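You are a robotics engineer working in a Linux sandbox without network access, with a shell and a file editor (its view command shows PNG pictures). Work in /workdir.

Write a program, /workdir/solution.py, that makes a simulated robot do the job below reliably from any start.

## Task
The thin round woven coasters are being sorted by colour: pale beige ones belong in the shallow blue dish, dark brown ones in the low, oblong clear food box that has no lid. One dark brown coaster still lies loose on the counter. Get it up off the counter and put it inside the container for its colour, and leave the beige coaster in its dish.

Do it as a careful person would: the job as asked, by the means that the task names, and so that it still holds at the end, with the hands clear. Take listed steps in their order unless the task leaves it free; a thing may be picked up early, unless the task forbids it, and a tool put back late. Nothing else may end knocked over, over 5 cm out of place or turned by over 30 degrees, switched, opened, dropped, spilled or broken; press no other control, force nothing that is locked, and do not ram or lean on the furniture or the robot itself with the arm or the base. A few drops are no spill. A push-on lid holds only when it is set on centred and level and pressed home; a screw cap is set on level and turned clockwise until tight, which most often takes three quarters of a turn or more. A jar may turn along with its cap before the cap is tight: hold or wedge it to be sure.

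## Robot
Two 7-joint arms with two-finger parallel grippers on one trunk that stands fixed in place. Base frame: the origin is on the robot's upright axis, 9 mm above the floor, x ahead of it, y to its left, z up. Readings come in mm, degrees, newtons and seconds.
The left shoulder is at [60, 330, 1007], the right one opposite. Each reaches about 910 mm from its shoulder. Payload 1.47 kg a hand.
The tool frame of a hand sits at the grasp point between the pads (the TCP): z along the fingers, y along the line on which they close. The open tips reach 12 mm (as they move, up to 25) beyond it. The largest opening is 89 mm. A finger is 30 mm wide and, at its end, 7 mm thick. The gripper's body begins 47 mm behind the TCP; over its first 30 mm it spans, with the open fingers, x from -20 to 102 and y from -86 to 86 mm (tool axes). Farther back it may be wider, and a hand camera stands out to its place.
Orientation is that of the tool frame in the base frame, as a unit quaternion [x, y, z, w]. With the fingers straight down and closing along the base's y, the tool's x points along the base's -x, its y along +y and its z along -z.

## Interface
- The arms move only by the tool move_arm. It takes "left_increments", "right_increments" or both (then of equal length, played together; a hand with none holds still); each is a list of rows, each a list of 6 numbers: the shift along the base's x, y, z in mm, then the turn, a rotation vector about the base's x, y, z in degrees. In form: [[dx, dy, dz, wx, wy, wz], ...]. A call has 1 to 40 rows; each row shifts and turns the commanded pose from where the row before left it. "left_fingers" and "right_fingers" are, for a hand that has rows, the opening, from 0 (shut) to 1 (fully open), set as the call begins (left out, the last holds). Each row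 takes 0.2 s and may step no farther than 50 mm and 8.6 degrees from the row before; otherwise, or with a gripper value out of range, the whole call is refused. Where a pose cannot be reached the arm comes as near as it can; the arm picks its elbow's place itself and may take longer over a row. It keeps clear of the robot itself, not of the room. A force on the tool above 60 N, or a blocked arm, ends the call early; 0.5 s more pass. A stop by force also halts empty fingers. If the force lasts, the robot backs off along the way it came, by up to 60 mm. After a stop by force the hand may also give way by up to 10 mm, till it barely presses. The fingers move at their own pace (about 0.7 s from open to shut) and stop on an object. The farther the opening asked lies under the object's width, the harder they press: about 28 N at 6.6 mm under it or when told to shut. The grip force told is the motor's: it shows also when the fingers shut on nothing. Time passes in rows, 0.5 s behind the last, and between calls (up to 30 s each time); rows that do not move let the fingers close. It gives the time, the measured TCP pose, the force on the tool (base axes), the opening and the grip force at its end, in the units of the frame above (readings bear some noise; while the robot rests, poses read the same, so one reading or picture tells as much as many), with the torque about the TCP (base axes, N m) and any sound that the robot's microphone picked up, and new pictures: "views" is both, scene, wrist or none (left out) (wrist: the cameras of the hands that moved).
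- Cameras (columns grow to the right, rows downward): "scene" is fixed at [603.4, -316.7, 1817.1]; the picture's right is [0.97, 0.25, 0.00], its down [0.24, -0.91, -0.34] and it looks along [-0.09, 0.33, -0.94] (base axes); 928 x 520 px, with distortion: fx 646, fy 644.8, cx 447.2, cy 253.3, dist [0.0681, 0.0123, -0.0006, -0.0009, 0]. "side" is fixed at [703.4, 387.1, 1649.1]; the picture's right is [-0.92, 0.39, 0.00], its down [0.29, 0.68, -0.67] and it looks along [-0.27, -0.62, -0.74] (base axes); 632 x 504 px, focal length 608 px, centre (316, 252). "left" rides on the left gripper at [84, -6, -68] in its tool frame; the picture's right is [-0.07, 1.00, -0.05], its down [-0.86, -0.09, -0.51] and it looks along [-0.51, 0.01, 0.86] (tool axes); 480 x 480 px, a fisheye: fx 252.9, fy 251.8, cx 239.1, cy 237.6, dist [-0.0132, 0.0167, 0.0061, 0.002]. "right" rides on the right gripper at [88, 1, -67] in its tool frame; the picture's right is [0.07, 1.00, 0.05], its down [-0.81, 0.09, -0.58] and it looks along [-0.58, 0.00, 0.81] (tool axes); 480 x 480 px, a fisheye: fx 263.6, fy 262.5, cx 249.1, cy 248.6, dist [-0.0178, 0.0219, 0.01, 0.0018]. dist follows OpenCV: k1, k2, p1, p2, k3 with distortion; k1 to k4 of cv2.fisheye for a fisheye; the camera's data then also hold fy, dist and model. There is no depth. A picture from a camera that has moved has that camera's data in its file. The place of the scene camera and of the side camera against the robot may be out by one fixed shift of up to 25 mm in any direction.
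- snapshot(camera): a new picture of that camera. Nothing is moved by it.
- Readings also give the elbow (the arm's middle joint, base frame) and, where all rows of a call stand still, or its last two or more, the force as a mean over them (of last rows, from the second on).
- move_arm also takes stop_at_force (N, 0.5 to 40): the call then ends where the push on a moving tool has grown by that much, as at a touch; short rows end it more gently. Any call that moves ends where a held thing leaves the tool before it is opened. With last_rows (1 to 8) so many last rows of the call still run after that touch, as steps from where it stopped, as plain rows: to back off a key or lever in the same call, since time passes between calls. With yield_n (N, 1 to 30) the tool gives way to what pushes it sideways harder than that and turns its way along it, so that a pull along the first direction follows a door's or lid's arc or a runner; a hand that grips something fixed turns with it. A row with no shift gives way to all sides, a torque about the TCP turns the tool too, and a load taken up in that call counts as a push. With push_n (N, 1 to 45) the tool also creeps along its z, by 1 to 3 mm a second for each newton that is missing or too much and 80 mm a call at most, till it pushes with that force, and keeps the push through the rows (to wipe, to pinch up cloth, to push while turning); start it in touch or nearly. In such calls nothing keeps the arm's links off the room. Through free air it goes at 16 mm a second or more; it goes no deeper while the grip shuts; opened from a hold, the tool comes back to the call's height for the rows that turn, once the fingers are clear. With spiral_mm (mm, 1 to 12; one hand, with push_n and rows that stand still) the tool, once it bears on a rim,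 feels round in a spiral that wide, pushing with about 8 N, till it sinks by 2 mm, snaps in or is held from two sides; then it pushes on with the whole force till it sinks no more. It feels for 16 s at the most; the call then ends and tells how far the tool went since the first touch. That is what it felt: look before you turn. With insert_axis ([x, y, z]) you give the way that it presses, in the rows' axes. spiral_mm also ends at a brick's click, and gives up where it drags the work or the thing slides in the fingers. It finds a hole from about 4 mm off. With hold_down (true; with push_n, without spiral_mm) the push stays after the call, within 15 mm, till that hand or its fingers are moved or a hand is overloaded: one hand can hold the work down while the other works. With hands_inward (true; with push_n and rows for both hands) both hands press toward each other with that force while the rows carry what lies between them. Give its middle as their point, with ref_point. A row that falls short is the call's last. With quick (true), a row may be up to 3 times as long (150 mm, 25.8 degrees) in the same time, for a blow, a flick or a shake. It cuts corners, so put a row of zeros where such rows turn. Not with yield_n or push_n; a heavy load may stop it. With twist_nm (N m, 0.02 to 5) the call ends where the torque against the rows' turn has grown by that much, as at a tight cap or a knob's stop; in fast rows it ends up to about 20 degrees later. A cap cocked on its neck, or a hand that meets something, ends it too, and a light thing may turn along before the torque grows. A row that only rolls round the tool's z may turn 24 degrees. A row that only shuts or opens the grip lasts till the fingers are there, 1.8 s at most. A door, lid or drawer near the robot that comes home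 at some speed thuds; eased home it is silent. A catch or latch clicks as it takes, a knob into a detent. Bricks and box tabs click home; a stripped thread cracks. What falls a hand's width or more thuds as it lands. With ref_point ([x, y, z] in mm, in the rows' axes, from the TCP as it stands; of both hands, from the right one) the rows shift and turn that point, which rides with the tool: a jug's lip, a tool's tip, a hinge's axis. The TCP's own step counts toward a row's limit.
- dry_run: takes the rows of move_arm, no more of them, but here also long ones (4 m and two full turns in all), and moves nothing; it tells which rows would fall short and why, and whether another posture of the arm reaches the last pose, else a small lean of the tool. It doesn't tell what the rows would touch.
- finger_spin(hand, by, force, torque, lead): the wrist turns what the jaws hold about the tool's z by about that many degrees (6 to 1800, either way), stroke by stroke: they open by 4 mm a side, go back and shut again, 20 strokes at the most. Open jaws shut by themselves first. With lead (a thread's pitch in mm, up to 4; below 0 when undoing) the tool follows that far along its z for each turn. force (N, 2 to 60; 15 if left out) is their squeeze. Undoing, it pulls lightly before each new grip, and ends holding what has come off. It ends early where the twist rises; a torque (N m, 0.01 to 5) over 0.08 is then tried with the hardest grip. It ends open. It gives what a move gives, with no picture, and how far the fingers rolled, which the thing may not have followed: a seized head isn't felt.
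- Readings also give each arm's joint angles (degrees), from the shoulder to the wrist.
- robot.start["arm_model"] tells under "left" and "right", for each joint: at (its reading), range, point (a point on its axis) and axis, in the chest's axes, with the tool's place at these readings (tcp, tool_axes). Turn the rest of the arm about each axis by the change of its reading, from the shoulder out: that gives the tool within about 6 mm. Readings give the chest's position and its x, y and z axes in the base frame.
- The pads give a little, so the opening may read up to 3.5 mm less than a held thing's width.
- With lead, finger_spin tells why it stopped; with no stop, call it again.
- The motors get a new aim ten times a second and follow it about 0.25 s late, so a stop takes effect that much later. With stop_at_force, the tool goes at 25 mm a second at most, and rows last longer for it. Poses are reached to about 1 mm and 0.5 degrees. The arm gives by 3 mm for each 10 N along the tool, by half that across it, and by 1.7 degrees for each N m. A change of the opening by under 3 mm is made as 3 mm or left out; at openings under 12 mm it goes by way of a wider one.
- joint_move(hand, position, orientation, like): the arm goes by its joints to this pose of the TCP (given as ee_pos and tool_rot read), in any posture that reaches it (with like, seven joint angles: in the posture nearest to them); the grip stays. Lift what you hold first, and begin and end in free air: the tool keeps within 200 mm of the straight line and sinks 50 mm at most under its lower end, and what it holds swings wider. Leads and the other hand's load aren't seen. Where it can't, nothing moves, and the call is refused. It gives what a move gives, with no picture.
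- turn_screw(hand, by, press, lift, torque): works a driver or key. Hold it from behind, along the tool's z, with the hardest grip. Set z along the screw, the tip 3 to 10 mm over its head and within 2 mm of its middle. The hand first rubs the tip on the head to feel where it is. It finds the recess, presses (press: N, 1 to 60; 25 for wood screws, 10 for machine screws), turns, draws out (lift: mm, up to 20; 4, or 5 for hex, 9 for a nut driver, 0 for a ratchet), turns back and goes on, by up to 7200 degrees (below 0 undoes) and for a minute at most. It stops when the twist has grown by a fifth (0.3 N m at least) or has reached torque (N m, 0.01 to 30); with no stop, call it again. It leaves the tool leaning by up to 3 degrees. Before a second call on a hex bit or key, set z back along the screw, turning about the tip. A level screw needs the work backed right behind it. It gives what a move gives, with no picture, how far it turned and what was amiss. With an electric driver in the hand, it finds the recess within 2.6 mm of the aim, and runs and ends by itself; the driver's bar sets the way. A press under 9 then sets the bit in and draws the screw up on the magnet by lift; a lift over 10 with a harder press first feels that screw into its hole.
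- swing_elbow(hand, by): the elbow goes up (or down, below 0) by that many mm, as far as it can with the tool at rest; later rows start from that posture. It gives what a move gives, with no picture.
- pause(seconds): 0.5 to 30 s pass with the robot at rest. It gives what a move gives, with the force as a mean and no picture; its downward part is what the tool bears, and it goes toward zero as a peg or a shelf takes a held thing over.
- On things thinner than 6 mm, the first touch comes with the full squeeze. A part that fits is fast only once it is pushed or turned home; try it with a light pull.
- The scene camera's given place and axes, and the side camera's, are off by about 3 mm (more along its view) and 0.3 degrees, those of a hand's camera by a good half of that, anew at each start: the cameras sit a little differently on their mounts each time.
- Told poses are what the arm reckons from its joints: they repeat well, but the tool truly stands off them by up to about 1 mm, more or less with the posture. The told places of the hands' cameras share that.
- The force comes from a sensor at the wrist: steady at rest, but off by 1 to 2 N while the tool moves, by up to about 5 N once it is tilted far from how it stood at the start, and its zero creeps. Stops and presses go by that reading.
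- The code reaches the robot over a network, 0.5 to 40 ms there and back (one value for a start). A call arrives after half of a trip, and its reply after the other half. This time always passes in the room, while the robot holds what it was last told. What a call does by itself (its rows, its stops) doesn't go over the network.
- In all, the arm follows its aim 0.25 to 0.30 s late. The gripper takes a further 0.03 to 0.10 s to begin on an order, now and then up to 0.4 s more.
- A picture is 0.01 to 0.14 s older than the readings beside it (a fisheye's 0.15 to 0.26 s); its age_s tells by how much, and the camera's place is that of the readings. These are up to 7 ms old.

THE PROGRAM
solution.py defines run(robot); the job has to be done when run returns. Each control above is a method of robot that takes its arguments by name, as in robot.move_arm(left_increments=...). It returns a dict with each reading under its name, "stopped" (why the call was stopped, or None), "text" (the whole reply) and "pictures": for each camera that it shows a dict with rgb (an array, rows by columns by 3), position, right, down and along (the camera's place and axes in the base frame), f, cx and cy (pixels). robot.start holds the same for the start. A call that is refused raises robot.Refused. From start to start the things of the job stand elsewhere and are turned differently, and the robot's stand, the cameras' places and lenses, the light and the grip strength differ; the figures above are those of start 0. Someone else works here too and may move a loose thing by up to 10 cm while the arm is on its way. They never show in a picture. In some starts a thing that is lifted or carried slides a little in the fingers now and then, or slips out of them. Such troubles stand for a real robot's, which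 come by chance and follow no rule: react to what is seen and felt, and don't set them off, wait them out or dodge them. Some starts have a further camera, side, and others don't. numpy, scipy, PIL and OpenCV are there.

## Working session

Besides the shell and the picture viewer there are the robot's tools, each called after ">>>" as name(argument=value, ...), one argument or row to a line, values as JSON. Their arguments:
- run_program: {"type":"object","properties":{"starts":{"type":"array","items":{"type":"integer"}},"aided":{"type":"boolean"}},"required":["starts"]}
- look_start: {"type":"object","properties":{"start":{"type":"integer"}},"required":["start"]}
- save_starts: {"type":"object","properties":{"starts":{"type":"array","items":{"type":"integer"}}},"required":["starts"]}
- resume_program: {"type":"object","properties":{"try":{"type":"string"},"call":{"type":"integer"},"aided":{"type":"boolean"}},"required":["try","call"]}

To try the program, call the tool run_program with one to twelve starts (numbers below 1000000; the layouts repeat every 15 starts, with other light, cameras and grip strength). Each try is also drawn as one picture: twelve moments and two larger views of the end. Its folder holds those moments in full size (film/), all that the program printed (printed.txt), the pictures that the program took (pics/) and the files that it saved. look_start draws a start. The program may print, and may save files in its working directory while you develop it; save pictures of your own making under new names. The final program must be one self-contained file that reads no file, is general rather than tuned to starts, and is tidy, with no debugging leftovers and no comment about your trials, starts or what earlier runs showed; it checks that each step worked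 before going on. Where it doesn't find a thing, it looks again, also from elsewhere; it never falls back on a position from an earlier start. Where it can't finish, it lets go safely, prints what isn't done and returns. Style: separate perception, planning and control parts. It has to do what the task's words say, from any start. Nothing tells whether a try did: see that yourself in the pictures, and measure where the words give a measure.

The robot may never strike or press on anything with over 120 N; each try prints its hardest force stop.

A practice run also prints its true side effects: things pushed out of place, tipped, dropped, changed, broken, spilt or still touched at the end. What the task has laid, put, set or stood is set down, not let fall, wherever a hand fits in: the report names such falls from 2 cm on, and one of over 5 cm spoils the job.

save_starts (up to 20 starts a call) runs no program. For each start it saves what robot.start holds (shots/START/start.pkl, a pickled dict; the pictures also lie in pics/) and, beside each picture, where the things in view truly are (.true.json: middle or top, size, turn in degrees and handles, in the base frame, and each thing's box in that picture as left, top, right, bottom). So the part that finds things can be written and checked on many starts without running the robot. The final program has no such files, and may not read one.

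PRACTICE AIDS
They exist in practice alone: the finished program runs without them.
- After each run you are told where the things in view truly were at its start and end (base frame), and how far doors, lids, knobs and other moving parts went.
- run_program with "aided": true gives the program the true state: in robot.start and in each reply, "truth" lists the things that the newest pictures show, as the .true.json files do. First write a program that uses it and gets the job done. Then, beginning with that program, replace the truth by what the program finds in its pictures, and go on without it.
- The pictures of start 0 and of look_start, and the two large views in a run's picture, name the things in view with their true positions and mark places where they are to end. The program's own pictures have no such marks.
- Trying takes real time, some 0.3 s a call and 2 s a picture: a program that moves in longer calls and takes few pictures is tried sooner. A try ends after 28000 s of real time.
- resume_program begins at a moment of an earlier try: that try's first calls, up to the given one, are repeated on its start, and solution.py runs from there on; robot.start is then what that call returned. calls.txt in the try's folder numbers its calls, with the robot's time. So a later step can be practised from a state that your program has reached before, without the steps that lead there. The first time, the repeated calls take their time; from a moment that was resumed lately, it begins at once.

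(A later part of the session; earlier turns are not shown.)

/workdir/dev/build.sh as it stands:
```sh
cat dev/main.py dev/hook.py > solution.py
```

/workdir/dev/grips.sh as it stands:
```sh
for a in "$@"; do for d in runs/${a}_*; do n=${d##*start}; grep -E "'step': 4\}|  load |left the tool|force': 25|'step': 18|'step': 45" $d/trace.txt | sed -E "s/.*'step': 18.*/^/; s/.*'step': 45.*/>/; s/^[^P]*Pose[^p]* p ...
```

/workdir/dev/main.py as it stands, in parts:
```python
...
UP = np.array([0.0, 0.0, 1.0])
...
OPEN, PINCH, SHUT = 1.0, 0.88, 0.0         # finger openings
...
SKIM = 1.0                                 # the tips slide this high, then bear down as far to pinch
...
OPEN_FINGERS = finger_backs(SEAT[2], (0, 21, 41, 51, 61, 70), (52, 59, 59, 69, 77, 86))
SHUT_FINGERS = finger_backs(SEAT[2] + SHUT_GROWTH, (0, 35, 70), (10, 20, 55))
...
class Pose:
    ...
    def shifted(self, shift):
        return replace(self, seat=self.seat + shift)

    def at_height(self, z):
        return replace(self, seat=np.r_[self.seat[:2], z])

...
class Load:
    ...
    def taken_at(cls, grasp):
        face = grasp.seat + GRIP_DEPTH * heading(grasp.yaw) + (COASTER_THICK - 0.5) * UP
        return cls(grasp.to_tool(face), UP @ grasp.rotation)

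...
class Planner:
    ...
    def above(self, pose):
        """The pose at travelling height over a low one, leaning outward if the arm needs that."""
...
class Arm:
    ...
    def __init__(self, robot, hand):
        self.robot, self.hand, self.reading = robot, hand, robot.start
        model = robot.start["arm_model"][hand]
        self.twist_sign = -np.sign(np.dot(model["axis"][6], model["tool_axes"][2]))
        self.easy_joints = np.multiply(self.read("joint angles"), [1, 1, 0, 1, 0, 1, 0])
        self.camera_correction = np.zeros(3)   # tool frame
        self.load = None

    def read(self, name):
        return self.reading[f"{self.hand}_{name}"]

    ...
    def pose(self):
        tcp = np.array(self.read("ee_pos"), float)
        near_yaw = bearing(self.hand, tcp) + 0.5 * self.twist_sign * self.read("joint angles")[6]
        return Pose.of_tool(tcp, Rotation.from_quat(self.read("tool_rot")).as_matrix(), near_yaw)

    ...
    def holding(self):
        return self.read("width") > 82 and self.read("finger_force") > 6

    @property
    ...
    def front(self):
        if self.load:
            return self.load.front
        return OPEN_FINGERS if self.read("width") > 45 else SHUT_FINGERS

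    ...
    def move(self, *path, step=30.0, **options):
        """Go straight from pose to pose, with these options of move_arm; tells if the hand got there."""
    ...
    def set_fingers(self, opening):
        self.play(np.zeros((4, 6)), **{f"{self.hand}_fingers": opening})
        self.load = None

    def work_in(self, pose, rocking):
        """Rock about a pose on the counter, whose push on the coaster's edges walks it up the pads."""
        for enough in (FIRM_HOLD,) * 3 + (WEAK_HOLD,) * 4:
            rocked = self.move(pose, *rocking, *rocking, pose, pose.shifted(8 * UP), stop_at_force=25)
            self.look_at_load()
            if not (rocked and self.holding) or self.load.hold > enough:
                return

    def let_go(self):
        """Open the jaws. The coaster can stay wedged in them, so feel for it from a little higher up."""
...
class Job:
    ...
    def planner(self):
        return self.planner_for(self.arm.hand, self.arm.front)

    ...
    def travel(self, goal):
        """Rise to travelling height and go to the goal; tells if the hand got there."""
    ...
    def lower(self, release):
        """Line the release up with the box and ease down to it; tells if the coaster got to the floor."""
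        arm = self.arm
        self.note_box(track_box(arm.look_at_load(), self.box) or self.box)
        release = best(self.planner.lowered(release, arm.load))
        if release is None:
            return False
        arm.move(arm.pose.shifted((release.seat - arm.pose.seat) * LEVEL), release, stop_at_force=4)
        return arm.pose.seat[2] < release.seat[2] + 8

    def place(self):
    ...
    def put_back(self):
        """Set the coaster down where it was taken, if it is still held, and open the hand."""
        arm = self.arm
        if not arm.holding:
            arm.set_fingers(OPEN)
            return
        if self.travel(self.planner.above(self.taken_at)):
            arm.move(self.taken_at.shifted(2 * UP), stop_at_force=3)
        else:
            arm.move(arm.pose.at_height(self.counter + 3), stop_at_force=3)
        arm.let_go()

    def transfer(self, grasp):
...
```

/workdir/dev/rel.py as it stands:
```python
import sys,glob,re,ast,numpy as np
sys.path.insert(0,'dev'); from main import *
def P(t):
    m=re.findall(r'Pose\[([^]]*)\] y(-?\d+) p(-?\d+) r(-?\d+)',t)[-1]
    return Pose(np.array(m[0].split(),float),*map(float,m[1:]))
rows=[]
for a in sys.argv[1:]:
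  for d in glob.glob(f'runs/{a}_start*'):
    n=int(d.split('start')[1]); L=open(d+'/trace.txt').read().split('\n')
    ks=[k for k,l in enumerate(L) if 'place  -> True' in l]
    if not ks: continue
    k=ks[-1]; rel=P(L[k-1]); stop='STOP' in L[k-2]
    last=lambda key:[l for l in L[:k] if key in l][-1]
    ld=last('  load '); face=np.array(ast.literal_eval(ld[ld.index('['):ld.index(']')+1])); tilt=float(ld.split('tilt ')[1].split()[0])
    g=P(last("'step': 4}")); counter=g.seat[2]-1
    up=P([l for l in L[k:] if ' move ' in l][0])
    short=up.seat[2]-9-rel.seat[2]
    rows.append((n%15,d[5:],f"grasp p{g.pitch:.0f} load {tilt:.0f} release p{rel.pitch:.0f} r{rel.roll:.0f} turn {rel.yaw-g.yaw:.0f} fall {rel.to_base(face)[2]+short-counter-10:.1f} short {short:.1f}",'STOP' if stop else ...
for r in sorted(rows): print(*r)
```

```bash
cd /workdir && cp dev/main.py solution.py; python3 dev/sum.py 051; sh dev/grips.sh 051; for s in 1007 238; do echo == $s; grep -E "grip|STOP.*held|fingers| pick| place" runs/051_start$s/trace.txt | cut -c1-150; done; ls runs/050_start1007 runs/050_start1007/pics
```

```text
051_start227 L2 r survey pick track! place free  end[-1.  0.  3.] | 
051_start233 L8 r survey pick track! place free  end[ 0. -1.  3.] | 
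051_start238 L13 l survey pick! put_back pick place! free put_back pick place free  coaster[604.0, 152.0]->[677.0, 168.0] end[1. 1. 3.] | 
051_start1007 L2 rl survey pick! put_back pick place free  coaster[682.0, 147.0]->[766.0, 186.0] end[0. 0. 3.] | 
051_start1010 L5 l survey pick! put_back pick place free  coaster[607.0, 144.0]->[615.0, 70.0] end[ 8. -1.  3.] | 
L2 051_start227 | p35 (50..25T) 6.3@35 (50..25T) 7.6@30 (50..25T) 8.5@30 (50..25T) 7.9@35 ^ 8.4@35 > 8.0@35 ^ 
L2 051_start1007 ^ | p35 (45..10T) 7.7@30 (45..10T) 6.4@30 (45..10T) 7.6@25 (45..10T) 8.4@20 ^ 8.6@20 > 3.5@25 ^ 
L5 051_start1010 ^ | p15 (40..-5T) 6.9@10 (40..-5T) 9.1@5 (40..-5T) 10.6@10 ^ 10.3@10 > 10.5@10 ^ 
L8 051_start233 | p30 (45..20T) 5.1@30 (45..20T) 7.0@25 (45..20T) 6.8@30 (45..20T) 8.0@30 ^ 8.2@30 > 7.8@30 ^ 
L13 051_start238 ^ | p15 (45..-5T) 7.1@10 (45..-5T) 10.2@5 ^ 1.7@5 ^ ^ | p10 (40..-5T) 6.8@5 (40..-5T) 8.5@-0 (40..-5T) 2.5@5 (40..-5T) 5.9@5 (40..-5T) 8.5@10 ^ 8.7@10 > 8.7@10 ^ 
== 1007
  34.5 pick  -> False [0.02s]
       fingers 1.0 88.9 0.0
       fingers 0.88 88.4 23.4
       grip 88.4 23.9  [768.7, 184.5, 944.2]
       grip 88.4 22.8  [768.2, 185.4, 950.2]
       grip 88.4 23.7  [768.2, 185.3, 950.7]
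       grip 88.4 23.5  [768.3, 185.4, 952.1]
       grip 88.4 23.1  [768.9, 184.6, 952.6]
       grip 88.4 23.4  [768.9, 185.9, 952.8]
  84.7 pick  -> True [0.45s]
       grip 88.4 23.6  [768.7, 185.2, 1033.8]
       grip 88.4 23.4  [765.0, 70.1, 1033.6]
       grip 88.4 23.2  [758.8, -84.7, 989.9]
       grip 87.9 23.2  [758.2, -85.6, 986.8]
       grip 87.9 23.4  [761.6, -87.3, 964.9]
  94.7 place  -> True [0.28s]
       fingers 1.0 88.9 0.1
       fingers 0.88 78.0 0.0
       fingers 1.0 88.9 0.0
== 238
  30.1 pick  -> False [0.02s]
       fingers 1.0 88.9 0.1
       fingers 0.88 88.5 26.0
       grip 88.5 26.6  [684.0, 162.9, 939.1]
       grip 88.5 26.3  [684.4, 162.8, 945.8]
       grip 88.5 25.9  [684.6, 162.5, 946.3]
       grip 88.5 25.9  [683.9, 162.6, 947.2]
  66.7 pick  -> True [0.28s]
       grip 88.5 25.4  [684.1, 162.7, 1023.8]
       grip 88.5 26.6  [660.0, 101.0, 1018.7]
  71.0 place  -> False [0.26s]
       grip 88.5 26.0  [659.4, 101.0, 1026.5]
       grip 88.5 26.3  [684.5, 162.6, 1032.4]
       grip 88.5 25.6  [683.2, 162.5, 949.1]
       fingers 1.0 88.9 0.2
       fingers 0.88 78.0 0.0
       fingers 1.0 88.9 0.0
       fingers 0.88 88.5 26.3
       grip 88.5 26.4  [691.1, 166.0, 938.3]
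       grip 88.5 25.1  [691.6, 168.1, 944.2]
       grip 88.5 26.0  [691.6, 168.3, 944.6]
       grip 87.8 25.8  [691.2, 166.2, 946.0]
       grip 88.5 26.1  [690.8, 167.1, 947.2]
       grip 88.5 26.0  [692.0, 166.8, 945.9]
       grip 88.5 26.1  [691.1, 166.9, 947.0]
 135.8 pick  -> True [0.60s]
       grip 88.5 25.6  [691.0, 166.3, 1019.7]
       grip 88.5 26.0  [664.0, 104.6, 1025.7]
       grip 88.5 25.9  [623.6, -6.4, 980.9]
       grip 88.5 25.7  [623.2, -6.0, 978.2]
       grip 88.5 26.0  [624.5, -6.2, 948.6]
 146.4 place  -> True [0.41s]
       fingers 1.0 88.9 0.0
       fingers 0.88 78.0 0.0
       fingers 1.0 88.9 0.0
runs/050_start1007:
calls.txt
film
film.png
pics
printed.txt
solution.py

runs/050_start1007/pics:
000_left.json
000_left.png
000_right.json
000_right.png
000_scene.json
000_scene.png
000_side.json
000_side.png
005_left.json
005_left.png
006_right.json
006_right.png
007_scene.json
007_scene.png
008_side.json
008_side.png
012_right.json
012_right.png
014_right.json
014_right.png
017_right.json
017_right.png
021_right.json
021_right.png
031_right.json
031_right.png
033_right.json
033_right.png
036_right.json
036_right.png
038_right.json
038_right.png
045_right.json
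045_right.png
048_right.json
048_right.png
052_right.json
052_right.png
062_right.json
062_right.png
065_right.json
065_right.png
067_right.json
067_right.png
072_right.json
072_right.png
075_right.json
075_right.png
079_right.json
079_right.png
088_right.json
088_right.png
091_right.json
091_right.png
093_right.json
093_right.png
096_right.json
096_right.png
098_right.json
098_right.png
101_right.json
101_right.png
103_right.json
103_right.png
109_right.json
109_right.png
114_left.json
114_left.png
115_right.json
115_right.png
116_scene.json
116_scene.png
117_side.json
117_side.png
120_right.json
120_right.png
123_right.json
123_right.png
128_left.json
128_left.png
131_left.json
131_left.png
142_left.json
142_left.png
144_left.json
144_left.png
147_left.json
147_left.png
149_left.json
149_left.png
152_left.json
152_left.png
153_right.json
153_right.png
157_left.json
157_left.png
165_left.json
165_left.png
```

```bash
cd /workdir && cat > solution.py <<'E'
def run(robot):
    s = robot.start
    print({k: s[k] for k in ("time", "stopped", "right_ee_pos", "right_width", "right_finger_force") if k in s})
    print([l for l in s.get("text", "").split("\n") if "sound" in l or "thud" in l])
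    r = robot.pause(seconds=1)
    print(r["right_width"], r["right_finger_force"])
E
```

```text
(no output)
```

>>> resume_program(
  try="050_start1007",
  call=32,
)

```text
start 1007: the program ran to its end; ended at 63 s after 1 calls; force stops 0; side effects: none; picture: runs/052_start1007/film.png
truly, at the start (base frame, mm): woven coaster middle [682.0, 147.0, 928.0], turned 30.0 degrees; foodbox top [762.0, -87.0, 929.0], turned -116.0 degrees
truly, at the end (base frame, mm): woven coaster middle [682.0, 150.0, 928.0], turned 31.0 degrees; foodbox top [762.0, -87.0, 929.0], turned -116.0 degrees; food box middle [762.0, -87.0, 957.0], turned -116.0 degrees; tall plastic tub middle [996.0, 92.0, 1061.0], turned -129.0 degrees; tall tub lid middle [996.0, 92.0, 1201.0], turned -129.0 degrees; woven coaster middle [765.0, 415.0, 938.0], turned -91.0 degrees; shallow dish middle [765.0, 415.0, 940.0], turned -91.0 degrees; annatto tub middle [1014.0, -162.0, 1168.0], turned -96.0 degrees; annatto tub lid middle [1014.0, -162.0, 1196.0], turned -96.0 degrees; storage box middle [1004.0, -256.0, 1030.0], turned -96.0 degrees; storage box lid middle [1004.0, -256.0, 1139.0], turned -96.0 degrees
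{'time': 61.5, 'stopped': None, 'right_ee_pos': [714.4, 47.9, 1035.0], 'right_width': 78.0, 'right_finger_force': 0.1}
[]
78.0 0.0
```

>>> resume_program(
  try="050_start1007",
  call=54,
)

```text
start 1007: the program ran to its end; ended at 99 s after 1 calls; force stops 0; side effects: none; picture: runs/053_start1007/film.png
truly, at the start (base frame, mm): woven coaster middle [682.0, 147.0, 928.0], turned 30.0 degrees; foodbox top [762.0, -87.0, 929.0], turned -116.0 degrees
truly, at the end (base frame, mm): woven coaster middle [686.0, 152.0, 928.0], turned 32.0 degrees; foodbox top [762.0, -87.0, 929.0], turned -116.0 degrees; food box middle [762.0, -87.0, 957.0], turned -116.0 degrees; woven coaster middle [765.0, 415.0, 938.0], turned -91.0 degrees; shallow dish middle [765.0, 415.0, 940.0], turned -91.0 degrees; tall plastic tub middle [996.0, 92.0, 1061.0], turned -129.0 degrees; tall tub lid middle [996.0, 92.0, 1201.0], turned -129.0 degrees
{'time': 97.5, 'stopped': None, 'right_ee_pos': [683.1, 151.0, 952.1], 'right_width': 88.9, 'right_finger_force': 0.0}
[]
88.9 0.1
```

>>> resume_program(
  try="050_start1007",
  call=84,
)

```text
start 1007: the program ran to its end; ended at 159 s after 1 calls; force stops 0; side effects: none; picture: runs/054_start1007/film.png
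truly, at the start (base frame, mm): woven coaster middle [682.0, 147.0, 928.0], turned 30.0 degrees; foodbox top [762.0, -87.0, 929.0], turned -116.0 degrees
truly, at the end (base frame, mm): woven coaster middle [706.0, 89.0, 928.0], turned -31.0 degrees; foodbox top [762.0, -87.0, 929.0], turned -116.0 degrees; food box middle [762.0, -87.0, 957.0], turned -116.0 degrees; tall plastic tub middle [996.0, 92.0, 1061.0], turned -129.0 degrees; tall tub lid middle [996.0, 92.0, 1201.0], turned -129.0 degrees; woven coaster middle [765.0, 415.0, 938.0], turned -91.0 degrees; shallow dish middle [765.0, 415.0, 940.0], turned -91.0 degrees; annatto tub middle [1014.0, -162.0, 1168.0], turned -96.0 degrees; annatto tub lid middle [1014.0, -162.0, 1196.0], turned -96.0 degrees; storage box middle [1004.0, -256.0, 1030.0], turned -96.0 degrees; storage box lid middle [1004.0, -256.0, 1139.0], turned -96.0 degrees
{'time': 157.3, 'stopped': 'stopped in row 12 (right hand): the held thing left the tool; the commanded pose is now the measured one', 'right_ee_pos': [712.3, 67.9, 1034.7], 'right_width': 78.8, 'right_finger_force': 0.1}
['heard: thud']
78.8 0.2
```

```bash
cd /workdir && cp dev/main.py solution.py
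```

```text
(no output)
```

```bash
cd /workdir && python3 - <<'E'
s=open('dev/main.py').read()
def rep(a,b):
    global s
    assert s.count(a)==1,a
    s=s.replace(a,b)
rep('''        return self.read("width") > 82 and self.read("finger_force") > 6
''','''        return self.opening == PINCH and self.read("width") > 82
''')
rep('''        self.camera_correction = np.zeros(3)   # tool frame
        self.load = None
''','''        self.camera_correction = np.zeros(3)   # tool frame
        self.opening, self.load = OPEN, None
''')
rep('''return OPEN_FINGERS if self.read("width") > 45 else SHUT_FINGERS''','''return SHUT_FINGERS if self.opening == SHUT else OPEN_FINGERS''')
rep('''fingers": opening})
        self.load = None
''','''fingers": opening})
        self.opening, self.load = opening, None
''')
rep('''        return arm.pose.seat[2] < release.seat[2] + 8
''','''        return arm.holding and arm.pose.seat[2] < release.seat[2] + 8
''')
rep('''        if not arm.holding:
            arm.set_fingers(OPEN)
            return
        if self.travel(self.planner.above(self.taken_at)):
            arm.move(self.taken_at.shifted(2 * UP), stop_at_force=3)
        else:
            arm.move(arm.pose.at_height(self.counter + 3), stop_at_force=3)
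        arm.let_go()
''','''        back = arm.holding and self.travel(self.planner.above(self.taken_at))
        if arm.holding:
            arm.move((self.taken_at if back else arm.pose).at_height(self.counter + SKIM), stop_at_force=3)
            arm.let_go()
        else:
            arm.set_fingers(OPEN)
''')
rep('''self.move(pose, *rocking, *rocking, pose, pose.shifted(8 * UP), stop_at_force=25)''','''self.move(*rocking, *rocking, pose, stop_at_force=25)''')
open('dev/main.py','w').write(s)
E
awk 'length>110' dev/main.py; sh dev/build.sh; sed -i 's/Pose\[^p\]\* p-?\[0-9\]+ \[^p\]\* p(/Pose[^p]* p(/' dev/grips.sh; cat dev/grips.sh
```

```text
for a in "$@"; do for d in runs/${a}_*; do n=${d##*start}; grep -E "'step': 4\}|  load |left the tool|force': 25|'step': 18|'step': 45" $d/trace.txt | sed -E "s/.*'step': 18.*/^/; s/.*'step': 45.*/>/; s/^[^P]*Pose[^p]* p(-?[0-9]+) [^p]* p(-?[0-9]+) .*force': 25. -> (.).*/(\1..\2\3)/; s/.* (p-?[0-9]+) r.*/| \1/; s/.*load .* tilt ([^.]*).* hold ([^ ]*). w.*/\2@\1/; s/.*left the tool.*/SLIP/" | tr '\n' ' ' | sed "s#^#L$((n%15)) ${d#runs/} #"; echo; done; done | sort -V
```

>>> run_program(
  starts=[243,244,245,246,247,248,249,250,251,252,253,254],
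  aided=true,
)

```text
start 243: the program ran to its end; ended at 81 s after 42 calls; force stops 0; side effects: none; picture: runs/055_start243/film.png
truly, at the start (base frame, mm): woven coaster middle [597.0, 258.0, 918.0], turned -171.0 degrees; foodbox top [648.0, -18.0, 919.0], turned -106.0 degrees; woven coaster middle [627.0, 397.0, 928.0], turned -88.0 degrees
truly, at the end (base frame, mm): woven coaster middle [647.0, -18.0, 922.0], turned -117.0 degrees; foodbox top [648.0, -18.0, 919.0], turned -106.0 degrees; woven coaster middle [627.0, 397.0, 928.0], turned -88.0 degrees; shallow dish middle [627.0, 397.0, 930.0], turned -88.0 degrees; back left burner knob middle [471.0, -502.0, 823.0], turned to 0.0 degrees (shut 0.0, open 180.0)
truly, parts that move: back left burner knob turns from 0 (shut) to 180 (open) degrees: 0 at the start, 0 to 0 on the way, 0 at the end
The dark coaster has been set down in the food box.

start 244: the program ran to its end; ended at 84 s after 45 calls; force stops 0; side effects: none; picture: runs/055_start244/film.png
truly, at the start (base frame, mm): woven coaster middle [680.0, 101.0, 932.0], turned 69.0 degrees; foodbox top [750.0, -74.0, 933.0], turned -37.0 degrees
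truly, at the end (base frame, mm): woven coaster middle [756.0, -81.0, 936.0], turned 131.0 degrees; foodbox top [750.0, -74.0, 933.0], turned -37.0 degrees; woven coaster middle [744.0, 366.0, 942.0], turned -89.0 degrees; shallow dish middle [744.0, 366.0, 944.0], turned -89.0 degrees
The dark coaster has been set down in the food box.

start 245: the program ran to its end; ended at 83 s after 43 calls; force stops 0; side effects: none; picture: runs/055_start245/film.png
truly, at the start (base frame, mm): woven coaster middle [607.0, 144.0, 925.0], turned -92.0 degrees; foodbox top [596.0, -119.0, 926.0], turned -4.0 degrees; food box middle [596.0, -119.0, 955.0], turned -4.0 degrees
truly, at the end (base frame, mm): woven coaster middle [604.0, -120.0, 929.0], turned -173.0 degrees; foodbox top [596.0, -119.0, 926.0], turned -4.0 degrees; food box middle [596.0, -119.0, 955.0], turned -4.0 degrees; woven coaster middle [708.0, 385.0, 936.0], turned -90.0 degrees; shallow dish middle [708.0, 385.0, 937.0], turned -90.0 degrees
The dark coaster has been set down in the food box.

start 246: the program ran to its end; ended at 83 s after 45 calls; force stops 0; side effects: none; picture: runs/055_start246/film.png
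truly, at the start (base frame, mm): woven coaster middle [653.0, 214.0, 924.0], turned -168.0 degrees; foodbox top [706.0, 35.0, 925.0], turned -52.0 degrees
truly, at the end (base frame, mm): woven coaster middle [711.0, 27.0, 928.0], turned -176.0 degrees; foodbox top [706.0, 35.0, 925.0], turned -52.0 degrees; woven coaster middle [656.0, 488.0, 934.0], turned -84.0 degrees; shallow dish middle [656.0, 488.0, 936.0], turned -84.0 degrees
The dark coaster has been set down in the food box.

start 247: the program ran to its end; ended at 87 s after 50 calls; force stops 0; side effects: none; picture: runs/055_start247/film.png
truly, at the start (base frame, mm): woven coaster middle [623.0, 135.0, 921.0], turned 84.0 degrees; foodbox top [612.0, -32.0, 922.0], turned 59.0 degrees; food box middle [612.0, -32.0, 951.0], turned 59.0 degrees
truly, at the end (base frame, mm): woven coaster middle [609.0, -34.0, 925.0], turned 24.0 degrees; foodbox top [612.0, -32.0, 922.0], turned 59.0 degrees; woven coaster middle [740.0, 392.0, 932.0], turned -95.0 degrees; shallow dish middle [740.0, 392.0, 933.0], turned -95.0 degrees
The dark coaster has been set down in the food box.

start 248: the program ran to its end; ended at 77 s after 47 calls; force stops 0; side effects: none; picture: runs/055_start248/film.png
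truly, at the start (base frame, mm): woven coaster middle [642.0, 152.0, 919.0], turned -29.0 degrees; foodbox top [693.0, -129.0, 920.0], turned -59.0 degrees
truly, at the end (base frame, mm): woven coaster middle [692.0, -130.0, 923.0], turned -25.0 degrees; foodbox top [693.0, -129.0, 920.0], turned -59.0 degrees; food box middle [693.0, -129.0, 948.0], turned -59.0 degrees
The dark coaster has been set down in the food box.

start 249: the program ran to its end; ended at 85 s after 45 calls; force stops 0; side effects: none; picture: runs/055_start249/film.png
truly, at the start (base frame, mm): woven coaster middle [779.0, 96.0, 932.0], turned -124.0 degrees; foodbox top [641.0, -143.0, 933.0], turned -150.0 degrees; food box middle [641.0, -143.0, 962.0], turned -150.0 degrees
truly, at the end (base frame, mm): woven coaster middle [639.0, -141.0, 936.0], turned 154.0 degrees; foodbox top [641.0, -143.0, 933.0], turned -150.0 degrees; food box middle [641.0, -143.0, 962.0], turned -150.0 degrees
truly, parts that move: blender pulse button slides from 0 (shut) to 4 (open) mm: -0 at the start, -0 to -0 on the way, -0 at the end
The dark coaster has been set down in the food box.

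start 250: the program ran to its end; ended at 78 s after 47 calls; force stops 0; side effects: none; picture: runs/055_start250/film.png
truly, at the start (base frame, mm): woven coaster middle [811.0, 138.0, 922.0], turned -75.0 degrees; foodbox top [692.0, -116.0, 923.0], turned 76.0 degrees
truly, at the end (base frame, mm): woven coaster middle [691.0, -116.0, 926.0], turned -71.0 degrees; foodbox top [692.0, -116.0, 923.0], turned 76.0 degrees; food box middle [692.0, -116.0, 951.0], turned 76.0 degrees
The dark coaster has been set down in the food box.

start 251: the program ran to its end; ended at 83 s after 43 calls; force stops 0; side effects: none; picture: runs/055_start251/film.png
truly, at the start (base frame, mm): woven coaster middle [679.0, 104.0, 931.0], turned -176.0 degrees; foodbox top [711.0, -35.0, 932.0], turned -180.0 degrees
truly, at the end (base frame, mm): woven coaster middle [710.0, -35.0, 935.0], turned -168.0 degrees; foodbox top [711.0, -35.0, 932.0], turned -180.0 degrees
The dark coaster has been set down in the food box.

start 252: the program ran to its end; ended at 95 s after 51 calls; force stops 0; side effects: none; picture: runs/055_start252/film.png
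truly, at the start (base frame, mm): woven coaster middle [625.0, 212.0, 932.0], turned -180.0 degrees; foodbox top [624.0, -13.0, 933.0], turned -150.0 degrees; food box middle [624.0, -13.0, 961.0], turned -150.0 degrees
truly, at the end (base frame, mm): woven coaster middle [622.0, -12.0, 936.0], turned -161.0 degrees; foodbox top [624.0, -13.0, 933.0], turned -150.0 degrees; back left burner knob middle [541.0, -511.0, 837.0], turned to 0.0 degrees (shut 0.0, open 180.0)
truly, parts that move: back left burner knob turns from 0 (shut) to 180 (open) degrees: 0 at the start, 0 to 0 on the way, 0 at the end
The dark coaster has been set down in the food box.

start 253: the program ran to its end; ended at 98 s after 55 calls; force stops 0; side effects: none; picture: runs/055_start253/film.png
truly, at the start (base frame, mm): woven coaster middle [604.0, 152.0, 926.0], turned -122.0 degrees; foodbox top [623.0, -4.0, 927.0], turned 5.0 degrees; food box middle [623.0, -4.0, 955.0], turned 5.0 degrees
truly, at the end (base frame, mm): woven coaster middle [623.0, -8.0, 930.0], turned -74.0 degrees; foodbox top [623.0, -4.0, 927.0], turned 5.0 degrees; woven coaster middle [666.0, 450.0, 936.0], turned -86.0 degrees; shallow dish middle [666.0, 450.0, 937.0], turned -86.0 degrees
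The dark coaster has been set down in the food box.

start 254: the program ran to its end; ended at 164 s after 90 calls; force stops 0; side effects: none; picture: runs/055_start254/film.png
truly, at the start (base frame, mm): woven coaster middle [641.0, 94.0, 931.0], turned 95.0 degrees; foodbox top [729.0, -178.0, 932.0], turned 30.0 degrees
truly, at the end (base frame, mm): woven coaster middle [728.0, -177.0, 935.0], turned -3.0 degrees; foodbox top [729.0, -178.0, 932.0], turned 30.0 degrees; food box middle [729.0, -178.0, 961.0], turned 30.0 degrees
The dark coaster has been set down in the food box.
```

```bash
cd /workdir && cp dev/main.py solution.py; python3 dev/sum.py 055; sh dev/grips.sh 055; python3 dev/rel.py 055; grep -E "grip|STOP.*held|fingers| pick| place|true coaster" runs/055_start254/trace.txt | cut -c1-150
```

```text
055_start243 L3 l survey pick place free  end[-1.  0.  3.] | 
055_start244 L4 r survey pick track! place free  end[ 6. -7.  3.] | 
055_start245 L5 l survey pick place free  end[ 8. -1.  3.] | 
055_start246 L6 l survey pick place free  end[ 5. -8.  3.] | 
055_start247 L7 l survey pick place free  end[-3. -2.  3.] | 
055_start248 L8 r survey pick track! place free  end[-1. -1.  3.] | 
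055_start249 L9 l survey pick place free  end[-2.  2.  3.] | 
055_start250 L10 l survey pick place free  end[-1.  0.  3.] | 
055_start251 L11 l survey pick place free  end[-1.  0.  3.] | 
055_start252 L12 l survey pick! put_back pick place free  coaster[625.0, 212.0]->[622.0, 133.0] end[-2.  1.  3.] | 
055_start253 L13 l survey pick! put_back pick place free  coaster[604.0, 152.0]->[671.0, 126.0] end[ 0. -4.  3.] | 
055_start254 L14 r survey pick STOP: the held thing left the tool; the comma place! put_back pick STOP: the held thing left the tool; the comma place! put_back pick place free  coaster[641.0, 94.0]->[669.0, 47.0] end[-1.  1.  3.] | 
L3 055_start243 | p10 (45..-5T) 5.3@10 (45..-5T) 8.1@5 (45..-5T) 10.8@5 ^ 10.4@5 > 10.1@5 ^ 
L4 055_start244 | p35 (60..25T) 6.0@35 (60..25T) 7.4@35 (60..25T) 9.1@35 (60..25T) 11.4@35 ^ 11.4@35 > 11.4@35 ^ 
L5 055_start245 | p15 (40..-5T) 7.8@10 (40..-5T) 8.0@10 (40..-5T) 12.1@10 ^ 11.6@10 > 13.0@10 ^ 
L6 055_start246 | p10 (30..-5T) 3.8@10 (30..-5T) 4.4@10 (30..-5T) 8.0@5 (30..-5T) 9.2@5 ^ 9.4@5 > 8.5@5 ^ 
L7 055_start247 | p5 (15..-5T) 4.8@5 (15..-5T) 4.0@5 (15..-5T) 4.6@5 (15..-5T) 4.6@5 (15..-5T) 4.1@5 (15..-5T) 4.6@5 (15..-5T) 4.5@5 ^ 4.5@5 > 8.4@0 ^ 
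L8 055_start248 | p30 (45..20T) 5.0@30 (45..20T) 8.5@25 (45..20T) 7.9@30 (45..20T) 9.5@30 ^ 9.3@30 > 9.4@30 ^ 
L9 055_start249 | p35 (60..25T) 5.7@35 (60..25T) 7.9@35 (60..25T) 9.8@35 (60..25T) 10.8@40 ^ 7.9@40 > 7.2@40 ^ 
L10 055_start250 | p35 (50..25T) 5.8@35 (50..25T) 6.3@35 (50..25T) 7.4@35 (50..25T) 8.7@35 ^ 8.4@35 > 8.3@35 ^ 
L11 055_start251 | p35 (60..10T) 8.3@30 (60..10T) 9.7@30 (60..10T) 10.6@30 ^ 10.8@30 > 12.1@25 ^ 
L12 055_start252 ^ | p25 (60..10T) 7.7@20 (60..10T) 9.5@20 (60..10T) 11.8@20 ^ 11.5@20 > 5.5@20 ^ 
L13 055_start253 ^ | p5 (25..-5T) 4.2@5 (25..-5T) 6.6@5 (25..-5T) 8.1@5 (25..-5T) 7.0@5 ^ 7.4@5 > 7.0@-0 ^ 
L14 055_start254 | p25 (45..10T) 7.5@20 (45..10T) 8.4@20 (45..10T) 8.9@20 (45..10T) 11.4@20 SLIP ^ | p25 (45..15T) 5.9@25 (45..15T) 9.0@20 (45..15T) 9.1@25 (45..15T) 10.5@25 ^ SLIP | p25 (45..10T) 8.1@20 (45..10T) 9.3@20 (45..10T) 10.4@20 ^ 10.5@20 > 10.0@20 ^ 
3 055_start243 grasp p10 load 5 release p10 r-0 turn 54 fall 16.4 short 0.4 
4 055_start244 grasp p35 load 35 release p15 r-4 turn 63 fall 17.0 short 0.6 
5 055_start245 grasp p15 load 10 release p10 r4 turn -80 fall 18.7 short 0.8 
6 055_start246 grasp p10 load 5 release p10 r-4 turn -9 fall 14.1 short -0.9 
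7 055_start247 grasp p5 load 0 release p5 r-0 turn -59 fall 13.4 short -0.4 
8 055_start248 grasp p30 load 30 release p15 r-0 turn 2 fall 14.5 short 0.6 
9 055_start249 grasp p35 load 40 release p20 r0 turn -80 fall 15.9 short -0.1 
10 055_start250 grasp p35 load 35 release p25 r-0 turn 5 fall 15.9 short -0.3 
11 055_start251 grasp p35 load 25 release p30 r0 turn 7 fall 20.1 short 0.3 
12 055_start252 grasp p25 load 20 release p5 r0 turn 19 fall 11.3 short -1.1 
13 055_start253 grasp p5 load -0 release p0 r-0 turn 45 fall 11.5 short 0.5 
14 055_start254 grasp p25 load 20 release p5 r0 turn -76 fall 12.6 short 0.2 
       true coaster [641.0, 94.0, 931.0] tilt 0
       true coaster [641.0, 94.0, 931.0] tilt 0
       true coaster [641.0, 94.0, 931.0] tilt 0
       true coaster [641.0, 94.0, 931.0] tilt 0
       true coaster [641.0, 94.0, 931.0] tilt 0
       true coaster [641.0, 94.0, 931.0] tilt 0
       true coaster [834.0, 271.0, 942.0] tilt 0
       true coaster [641.0, 94.0, 931.0] tilt 0
       true coaster [834.0, 271.0, 942.0] tilt 0
       true coaster [641.0, 94.0, 931.0] tilt 0
       true coaster [834.0, 271.0, 942.0] tilt 0
       fingers 0.88 88.3 26.2
       grip 88.3 26.3  [645.3, 97.9, 945.2]
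       grip 88.3 25.8  [644.9, 98.3, 946.0]
       true coaster [641.0, 95.0, 934.0] tilt 4
       true coaster [834.0, 271.0, 942.0] tilt 0
       grip 88.3 26.1  [644.7, 98.1, 945.6]
       true coaster [641.0, 96.0, 936.0] tilt 6
       true coaster [834.0, 271.0, 942.0] tilt 0
       grip 88.3 26.1  [645.5, 96.9, 945.5]
       true coaster [643.0, 95.0, 937.0] tilt 7
       true coaster [834.0, 271.0, 942.0] tilt 0
       grip 88.3 26.2  [645.4, 97.7, 945.2]
       true coaster [643.0, 96.0, 938.0] tilt 5
       true coaster [834.0, 271.0, 942.0] tilt 0
  59.2 pick  -> True [0.57s]
       STOP stopped in row 5 (right hand): the held thing left the tool; the commanded pose is now the measured one [([645.3, 98.1, 1029.1], [-0.1, 0.
       grip 78.0 0.0  [645.3, 98.1, 1029.1]
       grip 78.0 0.2  [700.7, -77.1, 1033.8]
  65.4 place  -> False [0.18s]
       fingers 1.0 88.8 0.1
       true coaster [646.0, 97.0, 931.0] tilt 0
       true coaster [834.0, 271.0, 942.0] tilt 0
       true coaster [646.0, 97.0, 931.0] tilt 0
       true coaster [834.0, 271.0, 942.0] tilt 0
       true coaster [646.0, 97.0, 931.0] tilt 0
       true coaster [834.0, 271.0, 942.0] tilt 0
       fingers 0.88 88.1 26.0
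       grip 88.1 25.7  [651.4, 99.3, 945.4]
       grip 88.3 26.7  [651.6, 98.8, 945.1]
       true coaster [647.0, 98.0, 934.0] tilt 3
       true coaster [834.0, 271.0, 942.0] tilt 0
       grip 88.3 26.0  [652.1, 98.0, 945.4]
       true coaster [649.0, 98.0, 935.0] tilt 4
       true coaster [834.0, 271.0, 942.0] tilt 0
       grip 88.3 25.7  [651.6, 98.7, 945.0]
       true coaster [650.0, 99.0, 937.0] tilt 3
       true coaster [834.0, 271.0, 942.0] tilt 0
       grip 88.3 26.3  [652.6, 98.7, 946.0]
       true coaster [651.0, 99.0, 938.0] tilt 1
       true coaster [834.0, 271.0, 942.0] tilt 0
 104.1 pick  -> True [0.52s]
       grip 88.3 25.6  [652.4, 98.7, 1028.0]
       STOP stopped in row 7 (right hand): the held thing left the tool; the commanded pose is now the measured one [([679.2, 16.2, 1031.5], [0.0, -0.
       grip 78.0 0.0  [679.2, 16.2, 1031.5]
 108.0 place  -> False [0.18s]
       fingers 1.0 88.8 0.1
       true coaster [669.0, 47.0, 931.0] tilt 0
       true coaster [834.0, 271.0, 942.0] tilt 0
       true coaster [669.0, 47.0, 931.0] tilt 0
       true coaster [834.0, 271.0, 942.0] tilt 0
       true coaster [669.0, 47.0, 931.0] tilt 0
       true coaster [834.0, 271.0, 942.0] tilt 0
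       fingers 0.88 88.3 23.4
       grip 88.3 22.9  [674.7, 48.6, 945.3]
       grip 88.3 23.4  [674.2, 49.8, 945.4]
       true coaster [670.0, 49.0, 934.0] tilt 4
       true coaster [834.0, 271.0, 942.0] tilt 0
       grip 88.3 23.4  [674.9, 48.4, 945.1]
       true coaster [672.0, 48.0, 936.0] tilt 6
       true coaster [834.0, 271.0, 942.0] tilt 0
       grip 88.3 23.4  [674.4, 47.8, 945.4]
       true coaster [673.0, 48.0, 938.0] tilt 7
       true coaster [834.0, 271.0, 942.0] tilt 0
 141.1 pick  -> True [0.44s]
       grip 88.3 23.8  [674.3, 47.7, 1027.8]
       grip 88.3 23.6  [699.9, -70.6, 1033.7]
       true coaster [698.0, -65.0, 1028.0] tilt 15
       true coaster [834.0, 271.0, 942.0] tilt 0
       true coaster [698.0, -65.0, 1028.0] tilt 15
       true coaster [834.0, 271.0, 942.0] tilt 0
       grip 88.3 23.3  [732.5, -182.0, 988.1]
       grip 88.3 23.3  [732.0, -182.2, 984.1]
       true coaster [730.0, -177.0, 977.0] tilt 13
       grip 88.3 23.1  [730.6, -182.9, 955.6]
 151.8 place  -> True [0.45s]
       fingers 1.0 88.8 0.0
       fingers 0.88 78.0 0.1
       fingers 1.0 88.8 0.0
       true coaster [728.0, -177.0, 935.0] tilt 0
```

```bash
cd /workdir && sh dev/grips.sh 042 046 047 | grep -E "^L(7|13|6|3) "; grep -E "choose|approach|load|true coaster \[6|step': 4" runs/055_start247/trace.txt | cut -c1-170
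```

```text
L3 042_start198 | p10 6.6@21 ^ ^ | p0 4.8@5 5.2@5 6.7@5 5.5@5 ^ 5.5@5 > 5.8@5 ^ 
L3 046_start213 | p0 (0..-5T) 7.6@5 (0..-5T) 8.5@10 (0..-5T) 8.8@15 (0..-5T) 9.5@15 ^ 11.3@10 > 11.0@10 ^ 
L3 047_start138 ^ | p10 (10..-5T) 10.6@15 ^ 9.2@15 > 9.6@15 ^ 
L3 047_start153 | p10 (10..-5T) 6.5@21 (10..-5T) 9.3@26 (10..-5T) 7.4@21 (10..-5T) 11.7@26 ^ 9.9@31 > 5.8@31 ^ 
L6 042_start201 | p15 6.9@20 8.1@20 10.3@20 ^ ^ | p5 6.2@10 7.0@10 7.9@10 9.7@10 ^ ^ | p20 6.8@25 9.5@25 9.8@30 11.6@30 ^ ^ | p15 7.8@20 8.0@20 11.0@20 ^ 11.0@20 > 10.8@20 ^ 
L6 046_start216 | p10 (10..-5T) 6.2@15 (10..-5T) 8.9@15 (10..-5T) 9.0@15 (10..-5T) 9.3@15 ^ 9.3@15 > 9.0@15 ^ 
L7 042_start202 | p0 7.4@0 7.7@0 8.5@0 8.8@0 ^ 8.8@0 > 8.8@0 ^ 
L7 046_start217 | p5 (5..-5T) 4.1@10 (5..-5T) 5.6@10 (5..-5T) 5.8@10 (5..-5T) 6.5@10 ^ 5.3@10 > 5.8@10 ^ 
L13 046_start208 | p20 (20..5T) 7.6@31 (20..5T) 9.9@26 (20..5T) 11.7@26 ^ 12.1@26 > 12.4@26 ^ 
       true coaster [623.0, 135.0, 921.0] tilt 0
       true coaster [623.0, 135.0, 921.0] tilt 0
       true coaster [623.0, 135.0, 921.0] tilt 0
       true coaster [623.0, 135.0, 921.0] tilt 0
       true coaster [623.0, 135.0, 921.0] tilt 0
       true coaster [623.0, 135.0, 921.0] tilt 0
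  24.6 choose  -> Pose[653.9 151.1 920.6] y29 p0 r0 [0.47s]
       true coaster [623.0, 135.0, 921.0] tilt 0
  28.0 approach  -> Pose[653.5 153.9 920.4] y28 p5 r0 [0.36s]
       true coaster [623.0, 135.0, 921.0] tilt 0
  38.1 move (Pose[621.8 136.7 919.4] y28 p5 r0){'step': 4} -> True [0.00s]
       true coaster [620.0, 135.0, 922.0] tilt 0
       load [-13.94, 0.0, 7.26] tilt 5.0 hold 4.81 w 88.3 camera [-0.2, 1.36, 2.41]
       true coaster [620.0, 136.0, 923.0] tilt 2
       load [-15.54, -0.0, 7.88] tilt 5.0 hold 4.06 w 88.3 camera [-0.2, 1.59, 2.41]
       true coaster [621.0, 136.0, 922.0] tilt 1
       load [-14.59, -0.0, 7.38] tilt 5.0 hold 4.64 w 88.3 camera [-0.2, 1.71, 2.41]
       true coaster [620.0, 136.0, 923.0] tilt 2
       load [-14.75, -0.0, 7.39] tilt 5.0 hold 4.61 w 88.3 camera [-0.2, 1.41, 2.41]
       true coaster [621.0, 136.0, 924.0] tilt 3
       load [-15.66, 0.0, 7.81] tilt 5.0 hold 4.12 w 88.3 camera [-0.2, 1.41, 2.41]
       true coaster [621.0, 136.0, 923.0] tilt 2
       load [-15.21, -0.0, 7.35] tilt 5.0 hold 4.61 w 88.3 camera [-0.2, 1.73, 2.41]
       true coaster [621.0, 137.0, 924.0] tilt 3
       load [-15.78, 0.0, 7.35] tilt 5.0 hold 4.56 w 88.3 camera [-0.2, 1.77, 2.41]
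       true coaster [621.0, 118.0, 1008.0] tilt 3
       load [-15.78, 0.0, 7.35] tilt 5.0 hold 4.56 w 88.3 camera [-0.2, 1.77, 2.41]
       true coaster [621.0, 118.0, 1008.0] tilt 3
  72.8 move (Pose[ 615.6  -33.6 1002.8] y-31 p5 r0, Pose[615.6 -33.6 997.8] y-31 p5 r0, Pose[615.6 -33.6 961.4] y-31 p5 r0){'step': 45} -> True [0.01s]
       true coaster [615.0, -33.0, 966.0] tilt 3
       load [-10.34, -0.0, 3.53] tilt 0.0 hold 8.47 w 88.3 camera [-0.2, 0.46, 2.41]
       true coaster [609.0, -34.0, 925.0] tilt 0
```

```bash
cd /workdir && cp dev/main.py dev/main_v12.py && cp dev/main.py solution.py && diff dev/main_v11.py solution.py; python3 - <<'E'
import ast,re
s=open('solution.py').read(); t=ast.parse(s)
names=[n.name for n in ast.walk(t) if isinstance(n,(ast.FunctionDef,ast.ClassDef))]+[x.id for n in t.body if isinstance(n,ast.Assign) for tt in n.targets for x in ast.walk(tt) if isinstance(x,ast.Name)]+[a.asname or a.name for n in t.body if isinstance(n,(ast.Import,ast.ImportFrom)) for a in n.names]
print('unused:',[n for n in names if len(re.findall(r'\b'+n+r'\b',s))<2])
E
```

```text
765c765
<         self.load = None
---
>         self.opening, self.load = OPEN, None
778c778
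<         return self.read("width") > 82 and self.read("finger_force") > 6
---
>         return self.opening == PINCH and self.read("width") > 82
789c789
<         return OPEN_FINGERS if self.read("width") > 45 else SHUT_FINGERS
---
>         return SHUT_FINGERS if self.opening == SHUT else OPEN_FINGERS
831c831
<         self.load = None
---
>         self.opening, self.load = opening, None
836c836
<             rocked = self.move(pose, *rocking, *rocking, pose, pose.shifted(8 * UP), stop_at_force=25)
---
>             rocked = self.move(*rocking, *rocking, pose, stop_at_force=25)
1083c1083
<         return arm.pose.seat[2] < release.seat[2] + 8
---
>         return arm.holding and arm.pose.seat[2] < release.seat[2] + 8
1109,1113c1109,1112
<         if not arm.holding:
<             arm.set_fingers(OPEN)
<             return
<         if self.travel(self.planner.above(self.taken_at)):
<             arm.move(self.taken_at.shifted(2 * UP), stop_at_force=3)
---
>         back = arm.holding and self.travel(self.planner.above(self.taken_at))
>         if arm.holding:
>             arm.move((self.taken_at if back else arm.pose).at_height(self.counter + SKIM), stop_at_force=3)
>             arm.let_go()
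1115,1116c1114
<             arm.move(arm.pose.at_height(self.counter + 3), stop_at_force=3)
<         arm.let_go()
---
>             arm.set_fingers(OPEN)
unused: ['run']
```

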